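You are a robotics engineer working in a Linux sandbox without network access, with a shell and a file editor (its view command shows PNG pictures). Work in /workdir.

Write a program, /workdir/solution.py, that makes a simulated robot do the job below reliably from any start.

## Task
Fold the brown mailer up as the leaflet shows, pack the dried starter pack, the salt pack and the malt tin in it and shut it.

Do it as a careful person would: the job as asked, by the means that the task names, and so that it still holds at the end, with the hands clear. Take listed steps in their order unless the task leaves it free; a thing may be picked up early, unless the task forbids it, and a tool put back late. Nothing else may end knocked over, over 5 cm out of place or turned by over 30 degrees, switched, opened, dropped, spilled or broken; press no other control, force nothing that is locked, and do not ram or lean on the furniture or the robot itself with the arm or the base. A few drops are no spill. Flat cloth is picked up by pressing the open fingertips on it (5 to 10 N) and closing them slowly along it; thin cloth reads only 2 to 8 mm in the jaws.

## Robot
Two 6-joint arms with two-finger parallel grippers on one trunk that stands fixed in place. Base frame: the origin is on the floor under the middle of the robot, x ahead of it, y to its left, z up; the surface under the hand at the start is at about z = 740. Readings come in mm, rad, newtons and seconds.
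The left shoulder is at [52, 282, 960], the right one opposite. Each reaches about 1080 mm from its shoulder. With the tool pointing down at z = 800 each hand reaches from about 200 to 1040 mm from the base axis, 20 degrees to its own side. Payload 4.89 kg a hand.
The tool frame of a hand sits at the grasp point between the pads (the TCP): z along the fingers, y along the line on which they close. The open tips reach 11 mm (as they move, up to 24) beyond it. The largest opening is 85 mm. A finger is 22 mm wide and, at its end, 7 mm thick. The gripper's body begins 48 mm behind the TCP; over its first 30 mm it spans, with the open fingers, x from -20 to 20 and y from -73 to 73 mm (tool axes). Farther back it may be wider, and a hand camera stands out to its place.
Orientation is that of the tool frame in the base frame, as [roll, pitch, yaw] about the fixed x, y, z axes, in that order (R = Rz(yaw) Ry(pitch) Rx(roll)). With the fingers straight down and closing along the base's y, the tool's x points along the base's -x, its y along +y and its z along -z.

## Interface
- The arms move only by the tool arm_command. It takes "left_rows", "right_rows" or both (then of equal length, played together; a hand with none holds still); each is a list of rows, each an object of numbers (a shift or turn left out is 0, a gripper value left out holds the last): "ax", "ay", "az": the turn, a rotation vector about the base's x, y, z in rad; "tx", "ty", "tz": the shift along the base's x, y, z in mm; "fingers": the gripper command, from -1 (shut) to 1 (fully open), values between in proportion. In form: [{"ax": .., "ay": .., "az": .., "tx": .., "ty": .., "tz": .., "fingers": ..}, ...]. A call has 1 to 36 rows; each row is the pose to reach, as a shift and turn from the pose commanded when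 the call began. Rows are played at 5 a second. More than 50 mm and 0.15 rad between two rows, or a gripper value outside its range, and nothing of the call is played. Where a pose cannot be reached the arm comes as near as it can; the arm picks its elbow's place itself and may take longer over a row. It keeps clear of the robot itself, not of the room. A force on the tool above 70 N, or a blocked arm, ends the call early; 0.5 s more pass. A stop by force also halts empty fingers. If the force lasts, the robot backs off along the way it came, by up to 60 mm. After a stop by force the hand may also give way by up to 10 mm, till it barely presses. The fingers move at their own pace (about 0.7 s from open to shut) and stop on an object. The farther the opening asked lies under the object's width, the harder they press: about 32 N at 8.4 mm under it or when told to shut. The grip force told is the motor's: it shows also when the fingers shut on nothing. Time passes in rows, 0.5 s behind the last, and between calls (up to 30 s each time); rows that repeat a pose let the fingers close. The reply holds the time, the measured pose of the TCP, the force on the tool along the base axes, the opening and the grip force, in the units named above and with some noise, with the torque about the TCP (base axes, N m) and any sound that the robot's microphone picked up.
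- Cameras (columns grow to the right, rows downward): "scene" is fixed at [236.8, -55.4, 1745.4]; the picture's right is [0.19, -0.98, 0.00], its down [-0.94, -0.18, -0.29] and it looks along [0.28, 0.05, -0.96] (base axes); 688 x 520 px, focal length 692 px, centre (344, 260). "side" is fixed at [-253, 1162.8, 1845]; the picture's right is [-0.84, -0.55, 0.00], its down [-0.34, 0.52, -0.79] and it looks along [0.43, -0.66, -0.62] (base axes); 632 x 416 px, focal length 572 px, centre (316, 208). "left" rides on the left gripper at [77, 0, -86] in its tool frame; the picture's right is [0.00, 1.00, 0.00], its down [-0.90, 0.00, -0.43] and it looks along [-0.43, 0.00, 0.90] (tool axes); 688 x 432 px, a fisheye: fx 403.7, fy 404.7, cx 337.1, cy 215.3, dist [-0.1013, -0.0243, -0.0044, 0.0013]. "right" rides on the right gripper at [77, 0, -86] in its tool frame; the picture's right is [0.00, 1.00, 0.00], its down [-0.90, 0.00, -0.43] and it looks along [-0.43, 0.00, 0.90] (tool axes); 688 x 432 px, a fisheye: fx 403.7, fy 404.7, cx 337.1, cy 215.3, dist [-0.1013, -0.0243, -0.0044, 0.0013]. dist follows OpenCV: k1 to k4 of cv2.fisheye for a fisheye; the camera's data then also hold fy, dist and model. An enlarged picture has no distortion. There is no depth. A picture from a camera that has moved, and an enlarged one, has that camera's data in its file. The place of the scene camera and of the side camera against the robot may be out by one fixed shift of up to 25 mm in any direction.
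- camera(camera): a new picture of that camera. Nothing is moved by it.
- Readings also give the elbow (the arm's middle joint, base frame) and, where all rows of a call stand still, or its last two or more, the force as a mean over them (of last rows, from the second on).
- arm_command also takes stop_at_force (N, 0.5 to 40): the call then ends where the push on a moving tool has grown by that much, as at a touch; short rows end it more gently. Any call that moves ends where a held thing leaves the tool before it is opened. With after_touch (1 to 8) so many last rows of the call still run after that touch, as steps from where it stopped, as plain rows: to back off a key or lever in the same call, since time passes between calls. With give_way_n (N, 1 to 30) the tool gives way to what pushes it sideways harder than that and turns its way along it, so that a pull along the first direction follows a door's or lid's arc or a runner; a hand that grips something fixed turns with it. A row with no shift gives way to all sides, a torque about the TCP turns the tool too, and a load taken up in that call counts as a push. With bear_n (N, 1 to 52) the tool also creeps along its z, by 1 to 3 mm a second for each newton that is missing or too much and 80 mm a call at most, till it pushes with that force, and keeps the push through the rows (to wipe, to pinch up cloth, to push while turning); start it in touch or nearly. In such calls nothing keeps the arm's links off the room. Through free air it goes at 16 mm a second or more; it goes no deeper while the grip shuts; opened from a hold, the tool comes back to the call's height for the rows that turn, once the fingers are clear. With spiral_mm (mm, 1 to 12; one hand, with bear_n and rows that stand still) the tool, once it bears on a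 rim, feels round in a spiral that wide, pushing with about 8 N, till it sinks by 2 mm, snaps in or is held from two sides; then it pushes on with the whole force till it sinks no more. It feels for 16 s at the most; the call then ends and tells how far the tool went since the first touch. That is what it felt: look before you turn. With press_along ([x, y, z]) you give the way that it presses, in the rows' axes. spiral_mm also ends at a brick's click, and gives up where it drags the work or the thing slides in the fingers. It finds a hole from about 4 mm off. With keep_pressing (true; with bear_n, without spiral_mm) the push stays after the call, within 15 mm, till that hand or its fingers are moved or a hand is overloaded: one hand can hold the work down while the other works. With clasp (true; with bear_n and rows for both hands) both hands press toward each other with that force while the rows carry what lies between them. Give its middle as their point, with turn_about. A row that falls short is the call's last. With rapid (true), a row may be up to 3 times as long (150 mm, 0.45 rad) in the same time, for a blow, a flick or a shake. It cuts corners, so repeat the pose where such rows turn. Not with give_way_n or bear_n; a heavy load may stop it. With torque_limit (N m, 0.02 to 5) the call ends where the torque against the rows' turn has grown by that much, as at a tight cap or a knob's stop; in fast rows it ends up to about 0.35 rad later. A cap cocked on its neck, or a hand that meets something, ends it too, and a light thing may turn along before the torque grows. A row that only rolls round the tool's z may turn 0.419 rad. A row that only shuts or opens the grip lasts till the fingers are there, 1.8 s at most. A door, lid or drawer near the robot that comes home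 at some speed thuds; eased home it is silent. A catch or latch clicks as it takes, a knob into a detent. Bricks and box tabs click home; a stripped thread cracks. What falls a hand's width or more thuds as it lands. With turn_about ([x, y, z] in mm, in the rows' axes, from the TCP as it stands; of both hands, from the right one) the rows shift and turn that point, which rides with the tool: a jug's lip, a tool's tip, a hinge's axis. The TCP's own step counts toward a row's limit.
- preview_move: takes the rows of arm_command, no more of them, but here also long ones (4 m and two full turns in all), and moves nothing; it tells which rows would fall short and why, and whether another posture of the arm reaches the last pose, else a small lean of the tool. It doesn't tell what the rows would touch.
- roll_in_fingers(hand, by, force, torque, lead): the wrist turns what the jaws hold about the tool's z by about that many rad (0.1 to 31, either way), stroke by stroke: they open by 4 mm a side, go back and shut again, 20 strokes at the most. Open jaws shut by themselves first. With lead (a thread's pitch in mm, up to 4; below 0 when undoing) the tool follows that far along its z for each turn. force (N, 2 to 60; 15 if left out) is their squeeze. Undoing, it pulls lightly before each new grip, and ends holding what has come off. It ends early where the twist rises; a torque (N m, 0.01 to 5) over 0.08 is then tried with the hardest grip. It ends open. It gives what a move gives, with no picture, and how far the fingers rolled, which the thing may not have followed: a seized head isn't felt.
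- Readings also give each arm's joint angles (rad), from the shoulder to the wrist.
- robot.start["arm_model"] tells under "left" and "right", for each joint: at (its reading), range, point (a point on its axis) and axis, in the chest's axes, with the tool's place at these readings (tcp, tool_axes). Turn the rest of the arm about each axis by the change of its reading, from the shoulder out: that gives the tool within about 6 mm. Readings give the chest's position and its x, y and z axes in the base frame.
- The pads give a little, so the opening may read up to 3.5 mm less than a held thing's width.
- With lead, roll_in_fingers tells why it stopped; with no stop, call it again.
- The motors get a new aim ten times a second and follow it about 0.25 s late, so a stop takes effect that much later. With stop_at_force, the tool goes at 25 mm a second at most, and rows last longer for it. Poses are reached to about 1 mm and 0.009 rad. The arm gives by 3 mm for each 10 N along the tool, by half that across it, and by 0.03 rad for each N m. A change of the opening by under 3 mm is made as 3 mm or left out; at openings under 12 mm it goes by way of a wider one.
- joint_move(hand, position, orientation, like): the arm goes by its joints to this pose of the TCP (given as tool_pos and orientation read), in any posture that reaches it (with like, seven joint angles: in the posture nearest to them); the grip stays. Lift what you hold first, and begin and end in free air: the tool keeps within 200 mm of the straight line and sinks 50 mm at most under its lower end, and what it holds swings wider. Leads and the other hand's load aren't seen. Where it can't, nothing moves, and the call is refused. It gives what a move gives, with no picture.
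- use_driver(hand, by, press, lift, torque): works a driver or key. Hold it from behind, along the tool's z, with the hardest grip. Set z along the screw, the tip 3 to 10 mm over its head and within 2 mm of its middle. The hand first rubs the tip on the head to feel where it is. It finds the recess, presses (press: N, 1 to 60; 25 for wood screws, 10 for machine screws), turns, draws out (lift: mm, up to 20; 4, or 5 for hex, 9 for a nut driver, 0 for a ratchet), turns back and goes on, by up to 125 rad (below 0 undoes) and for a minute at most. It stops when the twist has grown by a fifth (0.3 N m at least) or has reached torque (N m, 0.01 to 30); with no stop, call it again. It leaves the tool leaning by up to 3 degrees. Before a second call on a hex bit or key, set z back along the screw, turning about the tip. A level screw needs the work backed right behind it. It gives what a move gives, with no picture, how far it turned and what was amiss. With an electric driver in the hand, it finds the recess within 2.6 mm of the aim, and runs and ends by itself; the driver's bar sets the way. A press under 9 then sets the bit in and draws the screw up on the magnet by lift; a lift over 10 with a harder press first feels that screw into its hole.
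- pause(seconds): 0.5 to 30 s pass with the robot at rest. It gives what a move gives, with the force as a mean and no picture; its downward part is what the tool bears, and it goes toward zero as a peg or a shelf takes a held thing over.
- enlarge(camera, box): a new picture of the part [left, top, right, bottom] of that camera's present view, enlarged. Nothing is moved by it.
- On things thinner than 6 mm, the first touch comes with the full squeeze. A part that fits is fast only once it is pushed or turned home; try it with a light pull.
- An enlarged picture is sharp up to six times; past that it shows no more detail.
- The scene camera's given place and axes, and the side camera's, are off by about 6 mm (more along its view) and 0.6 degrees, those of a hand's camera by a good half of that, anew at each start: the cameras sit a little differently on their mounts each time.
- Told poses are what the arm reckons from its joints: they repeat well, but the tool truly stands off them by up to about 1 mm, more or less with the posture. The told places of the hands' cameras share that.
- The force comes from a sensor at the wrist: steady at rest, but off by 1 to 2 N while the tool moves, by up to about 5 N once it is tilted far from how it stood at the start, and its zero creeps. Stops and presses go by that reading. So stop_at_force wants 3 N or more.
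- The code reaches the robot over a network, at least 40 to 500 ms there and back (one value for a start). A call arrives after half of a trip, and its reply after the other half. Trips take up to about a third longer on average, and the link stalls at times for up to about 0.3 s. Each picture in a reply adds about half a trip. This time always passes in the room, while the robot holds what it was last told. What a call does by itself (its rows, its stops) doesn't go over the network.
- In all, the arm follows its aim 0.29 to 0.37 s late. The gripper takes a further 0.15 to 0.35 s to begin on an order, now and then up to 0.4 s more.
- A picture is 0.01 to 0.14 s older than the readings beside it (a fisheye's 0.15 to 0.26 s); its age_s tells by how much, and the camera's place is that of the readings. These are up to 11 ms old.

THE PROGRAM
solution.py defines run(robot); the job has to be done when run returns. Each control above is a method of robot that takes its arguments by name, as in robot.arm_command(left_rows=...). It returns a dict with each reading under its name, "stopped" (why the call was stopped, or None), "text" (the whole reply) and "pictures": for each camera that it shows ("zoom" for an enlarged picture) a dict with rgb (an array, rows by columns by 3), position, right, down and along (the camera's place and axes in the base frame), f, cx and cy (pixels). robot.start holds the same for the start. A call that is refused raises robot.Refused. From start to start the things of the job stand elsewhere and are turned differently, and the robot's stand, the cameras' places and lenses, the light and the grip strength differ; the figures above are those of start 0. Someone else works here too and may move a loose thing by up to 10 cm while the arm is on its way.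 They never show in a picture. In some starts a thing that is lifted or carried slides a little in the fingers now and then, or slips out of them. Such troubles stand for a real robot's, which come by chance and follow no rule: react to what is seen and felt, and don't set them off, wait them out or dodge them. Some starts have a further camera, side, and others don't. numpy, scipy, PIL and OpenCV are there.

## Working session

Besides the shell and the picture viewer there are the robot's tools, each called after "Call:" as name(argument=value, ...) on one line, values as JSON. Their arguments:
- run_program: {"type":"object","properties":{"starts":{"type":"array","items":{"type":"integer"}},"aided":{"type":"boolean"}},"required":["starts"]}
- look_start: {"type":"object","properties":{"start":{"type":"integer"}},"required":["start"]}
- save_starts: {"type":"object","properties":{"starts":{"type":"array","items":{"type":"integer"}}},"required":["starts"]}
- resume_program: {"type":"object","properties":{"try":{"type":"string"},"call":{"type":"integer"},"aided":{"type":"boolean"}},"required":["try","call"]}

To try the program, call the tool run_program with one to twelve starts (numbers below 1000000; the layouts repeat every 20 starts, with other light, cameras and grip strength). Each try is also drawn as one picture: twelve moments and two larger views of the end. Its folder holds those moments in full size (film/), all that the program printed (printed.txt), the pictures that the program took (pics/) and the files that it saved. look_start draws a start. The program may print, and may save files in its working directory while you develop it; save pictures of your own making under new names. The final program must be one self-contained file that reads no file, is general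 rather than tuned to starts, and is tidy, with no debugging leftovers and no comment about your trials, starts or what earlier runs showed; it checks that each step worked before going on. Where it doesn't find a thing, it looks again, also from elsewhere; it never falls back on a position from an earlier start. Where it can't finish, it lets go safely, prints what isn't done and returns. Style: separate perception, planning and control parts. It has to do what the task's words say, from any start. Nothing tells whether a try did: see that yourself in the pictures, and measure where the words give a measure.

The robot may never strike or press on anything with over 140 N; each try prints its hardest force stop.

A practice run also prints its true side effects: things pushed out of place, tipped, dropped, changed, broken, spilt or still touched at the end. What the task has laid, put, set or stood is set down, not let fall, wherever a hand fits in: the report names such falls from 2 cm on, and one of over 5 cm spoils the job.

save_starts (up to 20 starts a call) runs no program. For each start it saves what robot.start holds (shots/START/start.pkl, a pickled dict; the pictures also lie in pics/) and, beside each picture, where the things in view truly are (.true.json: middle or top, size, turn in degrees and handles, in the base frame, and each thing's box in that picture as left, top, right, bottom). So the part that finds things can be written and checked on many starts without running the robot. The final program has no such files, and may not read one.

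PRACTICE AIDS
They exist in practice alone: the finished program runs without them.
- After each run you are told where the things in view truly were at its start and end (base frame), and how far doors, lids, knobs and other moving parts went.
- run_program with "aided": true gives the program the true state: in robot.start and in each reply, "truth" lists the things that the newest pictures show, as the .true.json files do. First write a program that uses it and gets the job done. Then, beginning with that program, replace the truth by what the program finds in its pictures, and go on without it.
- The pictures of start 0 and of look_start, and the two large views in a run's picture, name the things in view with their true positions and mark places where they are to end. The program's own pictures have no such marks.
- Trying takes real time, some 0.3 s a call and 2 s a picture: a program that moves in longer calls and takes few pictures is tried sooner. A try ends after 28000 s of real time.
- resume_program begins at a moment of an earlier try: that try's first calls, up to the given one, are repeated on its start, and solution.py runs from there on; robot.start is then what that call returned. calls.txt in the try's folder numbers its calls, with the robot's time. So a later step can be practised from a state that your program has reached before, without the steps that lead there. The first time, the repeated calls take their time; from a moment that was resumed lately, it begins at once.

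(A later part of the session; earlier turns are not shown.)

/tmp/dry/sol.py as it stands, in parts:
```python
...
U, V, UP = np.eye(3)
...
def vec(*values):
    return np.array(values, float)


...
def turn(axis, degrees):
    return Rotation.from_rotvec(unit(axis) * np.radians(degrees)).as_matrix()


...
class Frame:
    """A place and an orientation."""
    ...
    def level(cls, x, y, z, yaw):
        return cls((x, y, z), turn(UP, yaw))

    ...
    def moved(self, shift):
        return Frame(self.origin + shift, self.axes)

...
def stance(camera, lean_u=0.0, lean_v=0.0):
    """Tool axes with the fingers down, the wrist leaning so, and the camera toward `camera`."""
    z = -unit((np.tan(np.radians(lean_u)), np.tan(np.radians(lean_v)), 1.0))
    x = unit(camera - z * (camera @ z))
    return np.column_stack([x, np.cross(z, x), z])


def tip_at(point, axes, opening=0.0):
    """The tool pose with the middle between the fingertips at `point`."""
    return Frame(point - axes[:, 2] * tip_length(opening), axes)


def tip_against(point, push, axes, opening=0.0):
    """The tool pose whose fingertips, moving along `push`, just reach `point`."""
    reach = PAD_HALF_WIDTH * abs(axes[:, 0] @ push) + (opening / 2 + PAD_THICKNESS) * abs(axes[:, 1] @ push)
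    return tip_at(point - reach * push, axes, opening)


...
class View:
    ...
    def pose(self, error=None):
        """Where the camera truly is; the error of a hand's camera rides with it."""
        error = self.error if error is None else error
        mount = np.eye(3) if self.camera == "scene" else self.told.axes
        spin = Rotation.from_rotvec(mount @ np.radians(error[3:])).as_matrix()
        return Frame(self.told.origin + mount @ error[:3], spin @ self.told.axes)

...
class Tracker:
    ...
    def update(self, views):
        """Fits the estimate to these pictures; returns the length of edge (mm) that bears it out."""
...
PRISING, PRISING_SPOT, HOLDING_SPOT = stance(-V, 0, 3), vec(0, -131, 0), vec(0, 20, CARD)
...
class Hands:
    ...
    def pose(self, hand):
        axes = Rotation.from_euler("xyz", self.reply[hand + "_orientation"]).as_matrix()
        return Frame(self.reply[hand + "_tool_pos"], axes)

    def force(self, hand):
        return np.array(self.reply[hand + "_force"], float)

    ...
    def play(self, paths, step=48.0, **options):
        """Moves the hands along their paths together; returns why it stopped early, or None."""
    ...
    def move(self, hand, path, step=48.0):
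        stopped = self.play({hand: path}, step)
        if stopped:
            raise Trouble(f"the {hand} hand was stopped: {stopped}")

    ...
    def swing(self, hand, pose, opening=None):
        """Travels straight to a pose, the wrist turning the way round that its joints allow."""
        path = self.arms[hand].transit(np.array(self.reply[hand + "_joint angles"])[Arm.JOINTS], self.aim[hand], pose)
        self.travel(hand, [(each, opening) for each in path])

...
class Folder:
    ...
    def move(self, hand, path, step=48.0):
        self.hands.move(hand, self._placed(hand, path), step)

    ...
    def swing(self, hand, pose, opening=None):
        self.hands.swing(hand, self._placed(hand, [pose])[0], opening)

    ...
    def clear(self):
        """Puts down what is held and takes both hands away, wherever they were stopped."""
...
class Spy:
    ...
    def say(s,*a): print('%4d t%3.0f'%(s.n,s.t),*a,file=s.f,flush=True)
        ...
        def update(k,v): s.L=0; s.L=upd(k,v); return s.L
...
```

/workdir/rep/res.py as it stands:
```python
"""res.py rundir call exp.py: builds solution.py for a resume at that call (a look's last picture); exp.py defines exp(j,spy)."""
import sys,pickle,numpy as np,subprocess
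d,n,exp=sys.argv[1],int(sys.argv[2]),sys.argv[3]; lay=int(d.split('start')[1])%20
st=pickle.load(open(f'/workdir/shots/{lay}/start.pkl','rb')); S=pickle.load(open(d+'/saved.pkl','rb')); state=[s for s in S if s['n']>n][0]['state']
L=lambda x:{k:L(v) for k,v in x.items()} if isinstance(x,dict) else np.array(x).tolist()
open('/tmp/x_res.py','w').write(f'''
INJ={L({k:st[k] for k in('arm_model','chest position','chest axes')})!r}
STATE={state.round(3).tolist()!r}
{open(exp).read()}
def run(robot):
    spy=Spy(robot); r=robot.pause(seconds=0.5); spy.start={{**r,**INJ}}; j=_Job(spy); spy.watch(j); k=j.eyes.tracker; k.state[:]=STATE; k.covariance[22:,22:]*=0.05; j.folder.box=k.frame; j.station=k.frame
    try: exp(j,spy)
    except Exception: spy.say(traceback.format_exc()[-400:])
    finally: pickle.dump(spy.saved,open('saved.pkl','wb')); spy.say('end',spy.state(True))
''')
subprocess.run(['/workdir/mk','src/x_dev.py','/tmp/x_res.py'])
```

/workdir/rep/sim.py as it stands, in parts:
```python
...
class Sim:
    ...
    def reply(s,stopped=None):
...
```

```bash
cd /workdir; cat > rep/calls.py <<'E'
"""calls.py rundir first last [keys]: compact per-call view"""
import re,sys
d,a,b=sys.argv[1],int(sys.argv[2]),int(sys.argv[3]); keys=sys.argv[4:]
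for l in open('/workdir/runs/'+d+'/all.txt'):
    m=re.match(r"(\d+) t(\d+) (\w+) \('l', (.*?\]), (.*?\]), ([\d.]+)\) \('r', (.*?\]), (.*?\]), ([\d.]+)\)(.*)",l)
    if m and a<=int(m[1])<=b:
        f=lambda s:' '.join('%d'%float(x) for x in s[1:-1].split(','))
        print(m[1],*([f'L({f(m[4])})[{f(m[5])}] {m[6]}'] if '-L' not in keys else []),*([f'R({f(m[7])})[{f(m[8])}] {m[9]}'] if '-R' not in keys else []),*[x for x in m[10].split() if x.split('=')[0] in keys])
E
for s in 66 67 70; do ./lg 037 $s "hold_down|prise|look" | head -6 | cut -c1-110; done; python3 rep/calls.py 037_start66 28 35 fw;  python3 rep/calls.py 037_start67 28 35 fw; python3 rep/calls.py 037_start70 28 35 fw; echo ok; python3 rep/calls.py 037_start77 28 35 fw
```

```text
  17 t 35   hold_down left err(0.2 -0.5 0.0) L[-1.9 -0.9 34.1] w0.0  
  18 t 35 look 460 382 -62 L1315 err(0.7 -1.2 -0.0) 
  29 t 62   prise_front_wall right err(0.4 -3.5 -1.0) L[-2.1  3.1 34.7] w0.0  
  36 t 77 look 462 382 -61 L1550 err(0.9 -1.6 -0.1) 
  37 t 77 look 462 383 -61 L1535 err(0.8 -1.3 -0.2) 
  40 t 85   hold_down left err(0.6 -1.4 -0.3) L[-2.6 -1.2 38. ] w0.0  
  24 t 56   hold_down left err(0.7 0.6 -0.1) L[-6.9 -3.6 38.9] w0.0  
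  25 t 56 look 347 205 -56 L1465 err(0.6 -0.0 -0.1) 
  34 t 80   prise_front_wall right err(-0.7 -1.4 -0.8) fw=5 L[-5.1 -0.3 37.4] w0.0  
  41 t 96 look 349 205 -55 L1795 err(0.4 0.4 -0.2) 
  42 t 96 look 349 205 -55 L1800 err(0.5 0.5 -0.2) 
  45 t105   hold_down left err(0.6 0.1 -0.1) L[-5.2 -2.9 41.3] w0.0  
  24 t 54   hold_down left err(0.2 -0.6 0.2) L[-2.4 -4.4 33.9] w0.0  
  25 t 54 look 362 209 -85 L1420 err(0.4 -1.0 0.1) 
  35 t 79   prise_front_wall right err(-0.3 -4.1 -0.9) L[-2.3  2.4 31.2] w0.0  
  42 t 95 look 365 208 -83 L1660 err(0.6 -1.4 0.5) 
  43 t 95 look 365 208 -83 L1665 err(0.6 -1.3 0.5) 
  47 t105   hold_down left err(0.6 -1.6 0.2) L[-2.7 -3.2 44. ] w0.0  
28 L(488 402 769)[2 3 35] 0.0 R(454 311 810)[0 0 0] 0.0 fw=0
29 L(488 402 769)[2 3 35] 0.0 R(384 273 880)[-1 0 0] 0.0 fw=0
30 L(488 402 769)[2 3 35] 0.0 R(388 276 970)[0 -1 0] 0.0 fw=0
31 L(488 402 769)[2 3 35] 0.0 R(388 276 981)[-1 0 -1] 0.0 fw=0
32 L(488 402 769)[2 3 35] 0.0 R(429 -660 1040)[-1 0 -1] 0.0 fw=0
33 L(517 436 847)[1 0 0] 0.0 R(430 -660 1040)[0 0 0] 0.0 fw=0
34 L(518 436 980)[0 0 0] 0.0 R(430 -660 1040)[-1 0 0] 0.0 fw=0
35 L(200 769 1040)[1 1 0] 0.0 R(430 -660 1040)[0 1 0] 0.0
28 L(371 226 769)[-6 3 39] 0.0 R(274 82 764)[0 0 1] 0.0 fw=0
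29 L(371 226 769)[-6 3 39] 0.0 R(274 82 764)[1 1 3] 0.0 fw=0
30 L(371 226 769)[-6 3 39] 0.0 R(279 86 765)[-5 -4 6] 0.0 fw=-0
31 L(371 226 769)[-5 4 38] 0.0 R(280 86 765)[-14 -10 9] 0.0 fw=-0
32 L(372 226 768)[-4 4 38] 0.0 R(274 82 779)[0 0 1] 0.0 fw=3
33 L(372 226 768)[-3 4 38] 0.0 R(346 132 811)[0 1 1] 0.0 fw=5
34 L(372 226 768)[-3 4 37] 0.0 R(280 87 881)[0 1 0] 0.0 fw=5
35 L(372 226 768)[-3 4 38] 0.0 R(285 88 971)[0 0 0] 0.0 fw=5
28 L(393 216 769)[-4 2 34] 0.0 R(239 136 764)[-1 -1 2] 0.0 fw=0
29 L(393 216 769)[-4 2 33] 0.0 R(247 137 764)[-5 -1 2] 0.0 fw=-0
30 L(393 216 768)[-2 2 33] 0.0 R(248 137 764)[-13 -3 4] 0.0 fw=-0
31 L(394 216 769)[-1 2 32] 0.0 R(249 137 764)[-15 -5 5] 0.0 fw=-0
32 L(394 217 769)[0 2 32] 0.0 R(250 136 764)[-16 -5 6] 0.0 fw=-0
33 L(395 217 769)[3 2 31] 0.0 R(243 137 779)[0 0 0] 0.0 fw=-0
34 L(395 217 769)[2 2 32] 0.0 R(329 146 810)[-1 0 0] 0.0 fw=0
35 L(395 217 769)[2 2 31] 0.0 R(250 138 880)[-1 0 0] 0.0 fw=0
ok
28 L(384 229 768)[-3 3 40] 0.0 R(222 168 774)[1 0 1] 0.0 fw=0
29 L(384 229 768)[-2 3 40] 0.0 R(222 169 764)[2 1 3] 0.0 fw=0
30 L(384 229 768)[-2 3 40] 0.0 R(228 168 764)[-5 0 5] 0.0 fw=-0
31 L(384 229 768)[-2 3 39] 0.0 R(228 168 764)[-15 -1 7] 0.0 fw=-0
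32 L(384 229 768)[-1 3 39] 0.0 R(229 168 764)[-18 -1 9] 0.0 fw=-0
33 L(385 229 768)[1 2 39] 0.0 R(223 168 778)[0 0 1] 0.0 fw=13
34 L(385 229 768)[1 2 40] 0.0 R(308 167 810)[-3 2 1] 0.0 fw=113
35 L(385 229 768)[1 2 39] 0.0 R(231 168 880)[1 0 0] 0.0 fw=56
```

```bash
cd /workdir; cat > exp/s7.py <<'E'
def exp(j,spy):
    F,H=j.folder,j.hands; F.doing.update(left='aside',right='pressing'); h='left'
    for lu,lv,az in [(0,3,0)]*2+[(1.5,3,0),(-1.5,3,0),(0,5,0),(0,1.5,0),(0,3,3),(0,3,-3),(3,3,0),(-3,4,0),(0,3,0)]:
        ax=turn(UP,az)@stance(-V,lu,lv); p=tip_against(vec(-60,-128,0),-UP,ax); out=[]
        F.swing(h,p.moved(UP*20),0)
        for path in ([p.moved(UP*2),p.moved(-UP*.6)],[p.moved(vec(0,v,-.6)) for v in(-3,-6,-9,-9)]):
            st=H.play({h:[F.box*x for x in path]},12); out.append((st or '')[8:16]+str(H.force(h)))
            if st: break
        spy.say(lu,lv,az,*out,H.reply['left_orientation'])
E
python3 rep/res.py runs/037_start72 26 exp/s7.py
```

```text
(no output)
```

Call:
resume_program(try="037_start72", call=26)

```text
start 72: the program ran to its end; ended at 107 s after 34 calls; force stops 0; side effects: parcel is still touched; picture: runs/038_start72/film.png
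truly, at the start (base frame, mm): brown mailer middle [439.0, 241.0, 741.0], turned -108.0 degrees; dried starter pack middle [321.0, -150.0, 748.0], turned -120.0 degrees; brown mailer inside top [443.0, 240.0, 743.0], turned -108.0 degrees; salt pack middle [378.0, -28.0, 748.0], turned -34.0 degrees; malt tin middle [488.0, -95.0, 748.0], turned 145.0 degrees; brown mailer left inner wall middle [497.0, 423.0, 741.0], turned to -0.0 degrees (shut 90.0, open 0.0); brown mailer left wall top middle [487.0, 392.0, 741.0], turned to -0.0 degrees (shut 90.0, open 0.0); brown mailer left back ear middle [550.0, 324.0, 741.0], turned to 0.0 degrees (shut 90.0, open 0.0); brown mailer left outer wall middle [477.0, 359.0, 741.0], turned to -0.0 degrees (shut 90.0, open 0.0); brown mailer left lid wing middle [625.0, 291.0, 741.0], turned to 0.0 degrees (shut 90.0, open 0.0); lid disc middle [540.0, -260.0, 750.0], turned -90.0 degrees; leaflet middle [754.0, -390.0, 873.0], turned -90.0 degrees; brown mailer left front ear middle [397.0, 373.0, 741.0], turned to -0.0 degrees (shut 90.0, open 0.0); jar seal middle [445.0, -250.0, 745.0], turned -90.0 degrees; raisin jar middle [475.0, -390.0, 799.0], turned -90.0 degrees; brown mailer back wall middle [517.0, 216.0, 741.0], turned to -0.0 degrees (shut 90.0, open 0.0)
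truly, at the end (base frame, mm): brown mailer middle [439.0, 243.0, 741.0], turned -108.0 degrees; dried starter pack middle [321.0, -150.0, 748.0], turned -120.0 degrees; brown mailer inside top [443.0, 242.0, 743.0], turned -108.0 degrees; salt pack middle [378.0, -28.0, 748.0], turned -34.0 degrees; malt tin middle [488.0, -95.0, 748.0], turned 145.0 degrees; brown mailer back wall middle [518.0, 218.0, 741.0], turned to 0.0 degrees (shut 90.0, open 0.0); brown mailer left front ear middle [397.0, 375.0, 742.0], turned to 0.0 degrees (shut 90.0, open 0.0); brown mailer front wall middle [362.0, 268.0, 742.0], turned to -0.0 degrees (shut 90.0, open 0.0); brown mailer right back ear middle [482.0, 111.0, 742.0], turned to 0.1 degrees (shut 90.0, open 0.0); brown mailer left back ear middle [550.0, 326.0, 742.0], turned to 0.0 degrees (shut 90.0, open 0.0); brown mailer right outer wall middle [402.0, 125.0, 742.0], turned to 0.0 degrees (shut 90.0, open 0.0); brown mailer left outer wall middle [477.0, 361.0, 742.0], turned to 0.0 degrees (shut 90.0, open 0.0); brown mailer lid middle [594.0, 193.0, 742.0], turned to -0.0 degrees (shut 90.0, open 0.0); brown mailer right front ear middle [328.0, 160.0, 742.0], turned to 0.0 degrees (shut 90.0, open 0.0); brown mailer right wall top middle [391.0, 93.0, 742.0], turned to -0.0 degrees (shut 90.0, open 0.0); brown mailer left wall top middle [488.0, 393.0, 742.0], turned to -0.0 degrees (shut 90.0, open 0.0)
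truly, parts that move: brown mailer left inner wall turns from 90 (shut) to 0 (open) degrees: -0 at the start, -0 to -0 on the way, -0 at the end; brown mailer left wall top turns from 90 (shut) to 0 (open) degrees: -0 at the start, -0 to -0 on the way, -0 at the end; brown mailer left back ear turns from 90 (shut) to 0 (open) degrees: 0 at the start, 0 to 0 on the way, 0 at the end; brown mailer left outer wall turns from 90 (shut) to 0 (open) degrees: -0 at the start, -0 to -0 on the way, 0 at the end; brown mailer left lid wing turns from 90 (shut) to 0 (open) degrees: 0 at the start, 0 to 0 on the way, 0 at the end; brown mailer left front ear turns from 90 (shut) to 0 (open) degrees: -0 at the start, -0 to -0 on the way, 0 at the end; brown mailer back wall turns from 90 (shut) to 0 (open) degrees: -0 at the start, -0 to -0 on the way, 0 at the end; brown mailer right lid wing turns from 90 (shut) to 0 (open) degrees: 0 at the start, 0 to 0 on the way, 0 at the end
```

```bash
cd /workdir; ./lg 038 72 | grep -v "> stopped"
```

```text
   3 t 67 0 3 0 [-0.7 -0.4  0.9] [-0.5 -0.6  0. ] [3.14, -0.054, 2.829] 
   6 t 71 0 3 0 [-0.3 -0.2  0.8] [ 0.  -0.7  0.4] [3.14, -0.054, 2.829] 
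   9 t 75 1.5 3 0 [0.1 0.3 1.7] [ 0.9 -0.9  2.9] [3.117, -0.05, 2.831] 
  12 t 79 -1.5 3 0 [-0.1  0.8  2. ] [ 1.1 -0.7  2.7] [-3.115, -0.051, 2.828] 
  15 t 83 0 5 0 [-0.7 -0.1  2.8] [ 0.6 -0.8  2.4] [-3.139, -0.087, 2.829] 
  18 t 87 0 1.5 0 [-0.2 -0.6  0.8] [0.2 0.  0.3] [-3.14, -0.026, 2.829] 
  21 t 91 0 3 3 [-0.6 -0.2  0.9] [ 0.3 -0.4  0.2] [-3.14, -0.054, 2.885] 
  24 t 95 0 3 -3 [-0.2  0.1  0.8] [-0.1 -0.4  0.4] [3.141, -0.054, 2.778] 
  27 t 99 3 3 0 [-0.6  0.3  1.2] [-0.1 -0.3  0.3] [3.088, -0.047, 2.833] 
  30 t103 -3 4 0 [ 0.2 -0.4  0.9] [-0.2 -0.1  0.8] [-3.091, -0.073, 2.826] 
  33 t107 0 3 0 [-0.2  0.1  1.7] [ 0.9 -0.9  2.6] [3.138, -0.047, 2.831] 
  33 t107 end  
```

```bash
cd /workdir; cat > exp/s7.py <<'E'
def exp(j,spy):
    F,H=j.folder,j.hands; F.doing.update(left='aside',right='pressing'); h='left'
    for lu,lv,az in [(0,3,0)]*4+[(1.5,3,0),(-1.5,3,0),(0,5,0),(0,1.5,0),(0,3,3),(0,3,-3),(3,3,0),(-3,4,0),(0,3,0)]:
        ax=turn(UP,az)@stance(-V,lu,lv); p=tip_against(vec(-60,-119.6,0),V,ax); out=[]
        F.swing(h,p.moved(UP*20),0)
        for path in ([p.moved(UP*2),p.moved(-UP*.6)],[p.moved(-UP*1.3)],[p.moved(vec(0,v,-1)) for v in(3,6,9,9)]):
            st=H.play({h:[F.box*x for x in path]},12); out.append((st or '')[8:16]+str(H.force(h)))
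            if st: break
        spy.say(lu,lv,az,*out,H.reply['left_orientation'])
        F.move(h,[p.moved(UP*2)])
E
python3 rep/res.py runs/037_start72 26 exp/s7.py
```

```text
(no output)
```

Call:
resume_program(try="037_start72", call=26)

```text
start 72: the program ran to its end; ended at 79 s after 16 calls; force stops 4, the hardest at 70 N; side effects: parcel is still touched; picture: runs/039_start72/film.png
truly, at the start (base frame, mm): brown mailer middle [439.0, 241.0, 741.0], turned -108.0 degrees; dried starter pack middle [321.0, -150.0, 748.0], turned -120.0 degrees; brown mailer inside top [443.0, 240.0, 743.0], turned -108.0 degrees; salt pack middle [378.0, -28.0, 748.0], turned -34.0 degrees; malt tin middle [488.0, -95.0, 748.0], turned 145.0 degrees; brown mailer left inner wall middle [497.0, 423.0, 741.0], turned to -0.0 degrees (shut 90.0, open 0.0); brown mailer left wall top middle [487.0, 392.0, 741.0], turned to -0.0 degrees (shut 90.0, open 0.0); brown mailer left back ear middle [550.0, 324.0, 741.0], turned to 0.0 degrees (shut 90.0, open 0.0); brown mailer left outer wall middle [477.0, 359.0, 741.0], turned to -0.0 degrees (shut 90.0, open 0.0); brown mailer left lid wing middle [625.0, 291.0, 741.0], turned to 0.0 degrees (shut 90.0, open 0.0); lid disc middle [540.0, -260.0, 750.0], turned -90.0 degrees; leaflet middle [754.0, -390.0, 873.0], turned -90.0 degrees; brown mailer left front ear middle [397.0, 373.0, 741.0], turned to -0.0 degrees (shut 90.0, open 0.0); jar seal middle [445.0, -250.0, 745.0], turned -90.0 degrees; raisin jar middle [475.0, -390.0, 799.0], turned -90.0 degrees; brown mailer back wall middle [517.0, 216.0, 741.0], turned to -0.0 degrees (shut 90.0, open 0.0)
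truly, at the end (base frame, mm): brown mailer middle [441.0, 243.0, 741.0], turned -108.0 degrees; dried starter pack middle [321.0, -150.0, 748.0], turned -120.0 degrees; brown mailer inside top [445.0, 241.0, 743.0], turned -108.0 degrees; salt pack middle [378.0, -28.0, 748.0], turned -34.0 degrees; malt tin middle [488.0, -95.0, 748.0], turned 145.0 degrees; brown mailer back wall middle [519.0, 218.0, 741.0], turned to -0.0 degrees (shut 90.0, open 0.0); brown mailer left front ear middle [399.0, 374.0, 742.0], turned to 0.0 degrees (shut 90.0, open 0.0); brown mailer front wall middle [363.0, 268.0, 741.0], turned to 0.0 degrees (shut 90.0, open 0.0); brown mailer right back ear middle [483.0, 111.0, 742.0], turned to 0.0 degrees (shut 90.0, open 0.0); brown mailer right outer wall middle [403.0, 125.0, 742.0], turned to 0.0 degrees (shut 90.0, open 0.0); brown mailer left back ear middle [552.0, 325.0, 742.0], turned to 0.0 degrees (shut 90.0, open 0.0); brown mailer left outer wall middle [479.0, 361.0, 742.0], turned to 0.0 degrees (shut 90.0, open 0.0); brown mailer lid middle [596.0, 193.0, 741.0], turned to 0.0 degrees (shut 90.0, open 0.0); brown mailer right front ear middle [330.0, 160.0, 742.0], turned to 0.0 degrees (shut 90.0, open 0.0); brown mailer right wall top middle [393.0, 92.0, 742.0], turned to -0.0 degrees (shut 90.0, open 0.0); brown mailer left wall top middle [489.0, 393.0, 742.0], turned to -0.0 degrees (shut 90.0, open 0.0)
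truly, parts that move: brown mailer left inner wall turns from 90 (shut) to 0 (open) degrees: -0 at the start, -0 to -0 on the way, -0 at the end; brown mailer left wall top turns from 90 (shut) to 0 (open) degrees: -0 at the start, -0 to -0 on the way, -0 at the end; brown mailer left back ear turns from 90 (shut) to 0 (open) degrees: 0 at the start, 0 to 0 on the way, 0 at the end; brown mailer left outer wall turns from 90 (shut) to 0 (open) degrees: -0 at the start, -0 to -0 on the way, 0 at the end; brown mailer left lid wing turns from 90 (shut) to 0 (open) degrees: 0 at the start, 0 to 0 on the way, 0 at the end; brown mailer left front ear turns from 90 (shut) to 0 (open) degrees: -0 at the start, -0 to -0 on the way, 0 at the end; brown mailer back wall turns from 90 (shut) to 0 (open) degrees: -0 at the start, -0 to -0 on the way, -0 at the end; brown mailer front wall turns from 90 (shut) to 0 (open) degrees: 0 at the start, 0 to 0 on the way, 0 at the end
```

```bash
cd /workdir; ./lg 039 72 | grep -v "> stopped"; grep -E "^ *(28|29|30|45|60) " runs/037_start72/calls.txt | cut -c1-300
```

```text
   4 t 67 0 3 0 [-0.8 -0.6  4.2] [-0.7 -0.7  4.3] in row 4[0.1 0.  1.4] [-3.138, -0.052, 2.833] 
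   9 t 73 0 3 0 [-0.3 -0.3  0.9] [-1.   0.1  3.9] in row 4[-4.2 -2.2 13.1] [3.138, -0.058, 2.824] 
  14 t 79 0 3 0 [-0.8 -0.4  0.6] [-1.  -0.4  3.8] in row 3[-1.1  0.   2. ] [-3.138, -0.054, 2.831] 
  15 t 79 , self._placed(hand, path), step)
    ~~~~~~~~~~~~~~~^^^^^^^^^^^^^^^^^^^^^^^^^^^^^^^^^^^^^^
  File "solution.py", line 914, in move
    raise Trouble(f"the {hand} hand was stopped: {stopped}")
<run_path>.Trouble: the left hand was stopped: stopped in row 1 (left hand): the force on the tool passed its limit at 70 N (the readings are from after the stop)
 
  15 t 79 end  
28 64.8 s arm_command
29 66.0 s arm_command
30 67.3 s arm_command
45 102.7 s arm_command
60 138.1 s arm_command
```

```bash
cd /workdir; cat > exp/s7.py <<'E'
def exp(j,spy):
    F,H=j.folder,j.hands; F.doing.update(left='aside',right='pressing'); h='left'
    F.swing(h,tip_at(vec(-60,-150,20),PRISING),0)
    for lu,lv,az,u in [(0,3,0,-60),(0,3,0,-20),(0,3,0,-60),(1.5,3,0,-60),(-1.5,3,0,-60),(0,5,0,-60),(0,1.5,0,-60),(0,3,4,-60),(0,3,-4,-60),(3,3,0,-60),(-3,4,0,-60),(0,3,180,-60),(0,3,0,-60)]:
        ax=turn(UP,az)@stance(-V,lu,lv) if az<90 else stance(V,lu,lv); p=tip_at(vec(u,-150,0.19*lv+.12*abs(lu)),ax); out=[]
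        if az>90: continue
        H.play({h:[F.box*p.moved(UP*8)]})
        for path in ([p.moved(UP*2),p.moved(-UP*1.6)],[p.moved(vec(0,v,-1.6)) for v in(3,6,9,12,15,15)],[p.moved(vec(0,v,-1.6)) for v in(12,9,6,3,0,0)]):
            st=H.play({h:[F.box*x for x in path]},12); out.append((st or '')[8:16]+str(H.force(h)))
            if st: break
        spy.say(lu,lv,az,u,*out)
E
python3 rep/res.py runs/037_start72 26 exp/s7.py
```

```text
(no output)
```

Call:
resume_program(try="037_start72", call=26)

```text
start 72: the program ran to its end; ended at 107 s after 35 calls; force stops 11, the hardest at 70 N; side effects: none; picture: runs/040_start72/film.png
truly, at the start (base frame, mm): brown mailer middle [439.0, 241.0, 741.0], turned -108.0 degrees; dried starter pack middle [321.0, -150.0, 748.0], turned -120.0 degrees; brown mailer inside top [443.0, 240.0, 743.0], turned -108.0 degrees; salt pack middle [378.0, -28.0, 748.0], turned -34.0 degrees; malt tin middle [488.0, -95.0, 748.0], turned 145.0 degrees; brown mailer left inner wall middle [497.0, 423.0, 741.0], turned to -0.0 degrees (shut 90.0, open 0.0); brown mailer left wall top middle [487.0, 392.0, 741.0], turned to -0.0 degrees (shut 90.0, open 0.0); brown mailer left back ear middle [550.0, 324.0, 741.0], turned to 0.0 degrees (shut 90.0, open 0.0); brown mailer left outer wall middle [477.0, 359.0, 741.0], turned to -0.0 degrees (shut 90.0, open 0.0); brown mailer left lid wing middle [625.0, 291.0, 741.0], turned to 0.0 degrees (shut 90.0, open 0.0); lid disc middle [540.0, -260.0, 750.0], turned -90.0 degrees; leaflet middle [754.0, -390.0, 873.0], turned -90.0 degrees; brown mailer left front ear middle [397.0, 373.0, 741.0], turned to -0.0 degrees (shut 90.0, open 0.0); jar seal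 middle [445.0, -250.0, 745.0], turned -90.0 degrees; raisin jar middle [475.0, -390.0, 799.0], turned -90.0 degrees; brown mailer back wall middle [517.0, 216.0, 741.0], turned to -0.0 degrees (shut 90.0, open 0.0)
truly, at the end (base frame, mm): brown mailer middle [442.0, 242.0, 741.0], turned -108.0 degrees; dried starter pack middle [321.0, -150.0, 748.0], turned -120.0 degrees; brown mailer inside top [446.0, 240.0, 743.0], turned -108.0 degrees; salt pack middle [378.0, -28.0, 748.0], turned -34.0 degrees; malt tin middle [488.0, -95.0, 748.0], turned 145.0 degrees; brown mailer back wall middle [520.0, 217.0, 741.0], turned to 0.0 degrees (shut 90.0, open 0.0); brown mailer left front ear middle [399.0, 373.0, 741.0], turned to 0.0 degrees (shut 90.0, open 0.0); brown mailer front wall middle [364.0, 266.0, 741.0], turned to 0.0 degrees (shut 90.0, open 0.0); brown mailer right back ear middle [485.0, 110.0, 742.0], turned to 0.0 degrees (shut 90.0, open 0.0); brown mailer right outer wall middle [404.0, 123.0, 741.0], turned to 0.0 degrees (shut 90.0, open 0.0); brown mailer left back ear middle [553.0, 324.0, 742.0], turned to 0.0 degrees (shut 90.0, open 0.0); brown mailer left outer wall middle [480.0, 360.0, 741.0], turned to 0.0 degrees (shut 90.0, open 0.0); brown mailer lid middle [597.0, 192.0, 742.0], turned to 0.0 degrees (shut 90.0, open 0.0); brown mailer right front ear middle [331.0, 159.0, 741.0], turned to 0.0 degrees (shut 90.0, open 0.0); brown mailer right wall top middle [394.0, 91.0, 741.0], turned to -0.0 degrees (shut 90.0, open 0.0); brown mailer left wall top middle [490.0, 392.0, 741.0], turned to -0.0 degrees (shut 90.0, open 0.0)
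truly, parts that move: brown mailer left inner wall turns from 90 (shut) to 0 (open) degrees: -0 at the start, -0 to -0 on the way, -0 at the end; brown mailer left wall top turns from 90 (shut) to 0 (open) degrees: -0 at the start, -0 to -0 on the way, -0 at the end; brown mailer left back ear turns from 90 (shut) to 0 (open) degrees: 0 at the start, 0 to 0 on the way, 0 at the end; brown mailer left outer wall turns from 90 (shut) to 0 (open) degrees: -0 at the start, -0 to -0 on the way, 0 at the end; brown mailer left lid wing turns from 90 (shut) to 0 (open) degrees: 0 at the start, 0 to 0 on the way, 0 at the end; brown mailer left front ear turns from 90 (shut) to 0 (open) degrees: -0 at the start, -0 to -0 on the way, 0 at the end; brown mailer back wall turns from 90 (shut) to 0 (open) degrees: -0 at the start, -0 to -0 on the way, 0 at the end; brown mailer front wall turns from 90 (shut) to 0 (open) degrees: 0 at the start, 0 to 0 on the way, 0 at the end
```

```bash
cd /workdir; ./lg 040 72 | grep -v "> stopped"
```

```text
   3 t 66 0 3 0 -60 in row 2[-1.1 -0.7 -0.8] 
   5 t 69 0 3 0 -20 in row 2[-0.1 -0.1  1. ] 
   7 t 71 0 3 0 -60 in row 2[ 0.  -0.5  0.6] 
  10 t 77 1.5 3 0 -60 [ 1.1 -0.1  1. ] in row 6[-0.7 -0.3  2.5] 
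  13 t 81 -1.5 3 0 -60 [-1.5 -0.3  4.5] in row 4[-6.  -1.4 20.6] 
  16 t 84 0 5 0 -60 [-1.3 -0.2  3.3] in row 4[-2.5 -2.  14.9] 
  19 t 88 0 1.5 0 -60 [-0.8 -0.5  3.3] in row 5[0.2 0.2 0.8] 
  22 t 91 0 3 4 -60 [-0.5  0.   1.2] in row 3[-0.5  0.   0.9] 
  24 t 94 0 3 -4 -60 in row 2[-2.1 -0.8 -0.6] 
  27 t 98 3 3 0 -60 [-1.2  0.1  3.1] in row 5[ 0.2 -0.3  1.3] 
  31 t104 -3 4 0 -60 [-1.2  0.1  5.7] [-0.6 -0.5  4.3] [ 2.2 -0.1  4.3] 
  34 t106 0 3 0 -60 [1.9 0.3 6.8] in row 1[-1.3 -0.7 11.8] 
  34 t106 end  
```

```bash
cd /workdir; cat > exp/s7.py <<'E'
def exp(j,spy):
    F,H=j.folder,j.hands; F.doing.update(left='aside',right='pressing'); F.clear()
    def test(h,x,y,yaw):
        b=Frame.level(x,y,740,yaw); p=b*tip_at(vec(0,0,.57),PRISING); out=[]; way=b.axes[:,1]
        H.swing(h,p.moved(UP*40),0)
        for path in ([p.moved(UP*10),p.moved(UP*2),p.moved(-UP*1.8)],[p.moved(way*v-UP*1.8) for v in(3,6,9,12,15,15)]):
            st=H.play({h:path},12); out.append((st or '')[8:16]+str(H.force(h)))
            if st: break
        H.play({h:[p.moved(UP*40)]}); H.aim[h]=H.pose(h)
        spy.say(h,x,y,yaw,*out)
    for a in [(315,346,-108),(315,346,-60),(315,346,-90),(315,346,-150),(358,479,-108),(450,560,-108),(600,520,-108),(265,194,-108),(260,100,-108)]: test('left',*a)
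    F.doing['left']='moving'; F.clear()
    for a in [(260,100,-108),(265,194,-108),(315,346,-108),(315,346,-90)]: test('right',*a)
E
python3 rep/res.py runs/037_start72 26 exp/s7.py
```

```text
(no output)
```

Call:
resume_program(try="037_start72", call=26)

```text
start 72: the program ran to its end; ended at 61 s after 2 calls; force stops 0; side effects: none; picture: runs/041_start72/film.png
truly, at the start (base frame, mm): brown mailer middle [439.0, 241.0, 741.0], turned -108.0 degrees; dried starter pack middle [321.0, -150.0, 748.0], turned -120.0 degrees; brown mailer inside top [443.0, 240.0, 743.0], turned -108.0 degrees; salt pack middle [378.0, -28.0, 748.0], turned -34.0 degrees; malt tin middle [488.0, -95.0, 748.0], turned 145.0 degrees; brown mailer left inner wall middle [497.0, 423.0, 741.0], turned to -0.0 degrees (shut 90.0, open 0.0); brown mailer left wall top middle [487.0, 392.0, 741.0], turned to -0.0 degrees (shut 90.0, open 0.0); brown mailer left back ear middle [550.0, 324.0, 741.0], turned to 0.0 degrees (shut 90.0, open 0.0); brown mailer left outer wall middle [477.0, 359.0, 741.0], turned to -0.0 degrees (shut 90.0, open 0.0); brown mailer left lid wing middle [625.0, 291.0, 741.0], turned to 0.0 degrees (shut 90.0, open 0.0); lid disc middle [540.0, -260.0, 750.0], turned -90.0 degrees; leaflet middle [754.0, -390.0, 873.0], turned -90.0 degrees; brown mailer left front ear middle [397.0, 373.0, 741.0], turned to -0.0 degrees (shut 90.0, open 0.0); jar seal middle [445.0, -250.0, 745.0], turned -90.0 degrees; raisin jar middle [475.0, -390.0, 799.0], turned -90.0 degrees; brown mailer back wall middle [517.0, 216.0, 741.0], turned to -0.0 degrees (shut 90.0, open 0.0)
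truly, at the end (base frame, mm): brown mailer middle [441.0, 240.0, 742.0], turned -108.0 degrees; dried starter pack middle [321.0, -150.0, 748.0], turned -120.0 degrees; brown mailer inside top [445.0, 239.0, 743.0], turned -108.0 degrees; salt pack middle [378.0, -28.0, 748.0], turned -34.0 degrees; malt tin middle [488.0, -95.0, 748.0], turned 145.0 degrees; brown mailer back wall middle [519.0, 215.0, 741.0], turned to 0.1 degrees (shut 90.0, open 0.0); brown mailer lid middle [596.0, 191.0, 742.0], turned to 0.0 degrees (shut 90.0, open 0.0); brown mailer right back ear middle [484.0, 108.0, 742.0], turned to 0.0 degrees (shut 90.0, open 0.0); brown mailer right outer wall middle [403.0, 122.0, 742.0], turned to 0.1 degrees (shut 90.0, open 0.0); brown mailer right lid wing middle [564.0, 91.0, 742.0], turned to 0.0 degrees (shut 90.0, open 0.0); brown mailer left back ear middle [552.0, 323.0, 742.0], turned to 0.0 degrees (shut 90.0, open 0.0); brown mailer front wall middle [363.0, 265.0, 742.0], turned to 0.0 degrees (shut 90.0, open 0.0); brown mailer left lid wing middle [628.0, 290.0, 742.0], turned to 0.0 degrees (shut 90.0, open 0.0); brown mailer left outer wall middle [479.0, 358.0, 742.0], turned to 0.0 degrees (shut 90.0, open 0.0); brown mailer right wall top middle [393.0, 90.0, 742.0], turned to -0.0 degrees (shut 90.0, open 0.0); brown mailer tuck flap middle [669.0, 167.0, 742.0], turned to -0.0 degrees (shut 90.0, open 0.0)
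truly, parts that move: brown mailer left inner wall turns from 90 (shut) to 0 (open) degrees: -0 at the start, -0 to -0 on the way, -0 at the end; brown mailer left wall top turns from 90 (shut) to 0 (open) degrees: -0 at the start, -0 to -0 on the way, -0 at the end; brown mailer left back ear turns from 90 (shut) to 0 (open) degrees: 0 at the start, 0 to 0 on the way, 0 at the end; brown mailer left outer wall turns from 90 (shut) to 0 (open) degrees: -0 at the start, -0 to -0 on the way, 0 at the end; brown mailer left lid wing turns from 90 (shut) to 0 (open) degrees: 0 at the start, 0 to 0 on the way, 0 at the end; brown mailer left front ear turns from 90 (shut) to 0 (open) degrees: -0 at the start, -0 to -0 on the way, 0 at the end; brown mailer back wall turns from 90 (shut) to 0 (open) degrees: -0 at the start, -0 to 0.1 on the way, 0.1 at the end; brown mailer front wall turns from 90 (shut) to 0 (open) degrees: 0 at the start, 0 to 0 on the way, 0 at the end
```

```bash
cd /workdir; ./lg 041 72 | grep -v "> stopped"
```

```text
   1 t 61  for shift in way])
    ~~~~~~~~~~~^^^^^^^^^^^^^^^^^^^^^^^^^^^^^^^^^^^^^^^^^^^^^
  File "solution.py", line 983, in travel
    self.hands.travel(hand, self._placed(hand, path), step)
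    ~~~~~~~~~~~~~~~~~^^^^^^^^^^^^^^^^^^^^^^^^^^^^^^^^^^^^^^
  File "solution.py", line 922, in travel
    raise Trouble(f"the {hand} hand fell {miss:.0f} mm short")
<run_path>.Trouble: the right hand fell 16 mm short
 
   1 t 61 end  
```

```bash
cd /workdir; wc -l src/*.py; cat mk; cat lg
```

```text
  182 src/a_geometry.py
  372 src/b_vision.py
  117 src/c_arms.py
  167 src/c_plan.py
  108 src/d_control.py
  444 src/e_skills.py
  344 src/f_job.py
   84 src/x_dev.py
 1818 total
#!/bin/bash
cd /workdir; python3 build.py src/a_geometry.py src/b_vision.py src/c_arms.py src/c_plan.py src/d_control.py src/e_skills.py src/f_job.py "$@"
#!/bin/bash
# lg run start [grep pattern]
grep -v "> hardest press" runs/$1_start$2/log.txt | sed -E 's/sc [0-9.,-]*$//; s/\| hardest press[^|]*//; s/; the commanded pose.*one//' | cut -c1-190 | grep -E "${3:-.}"
```

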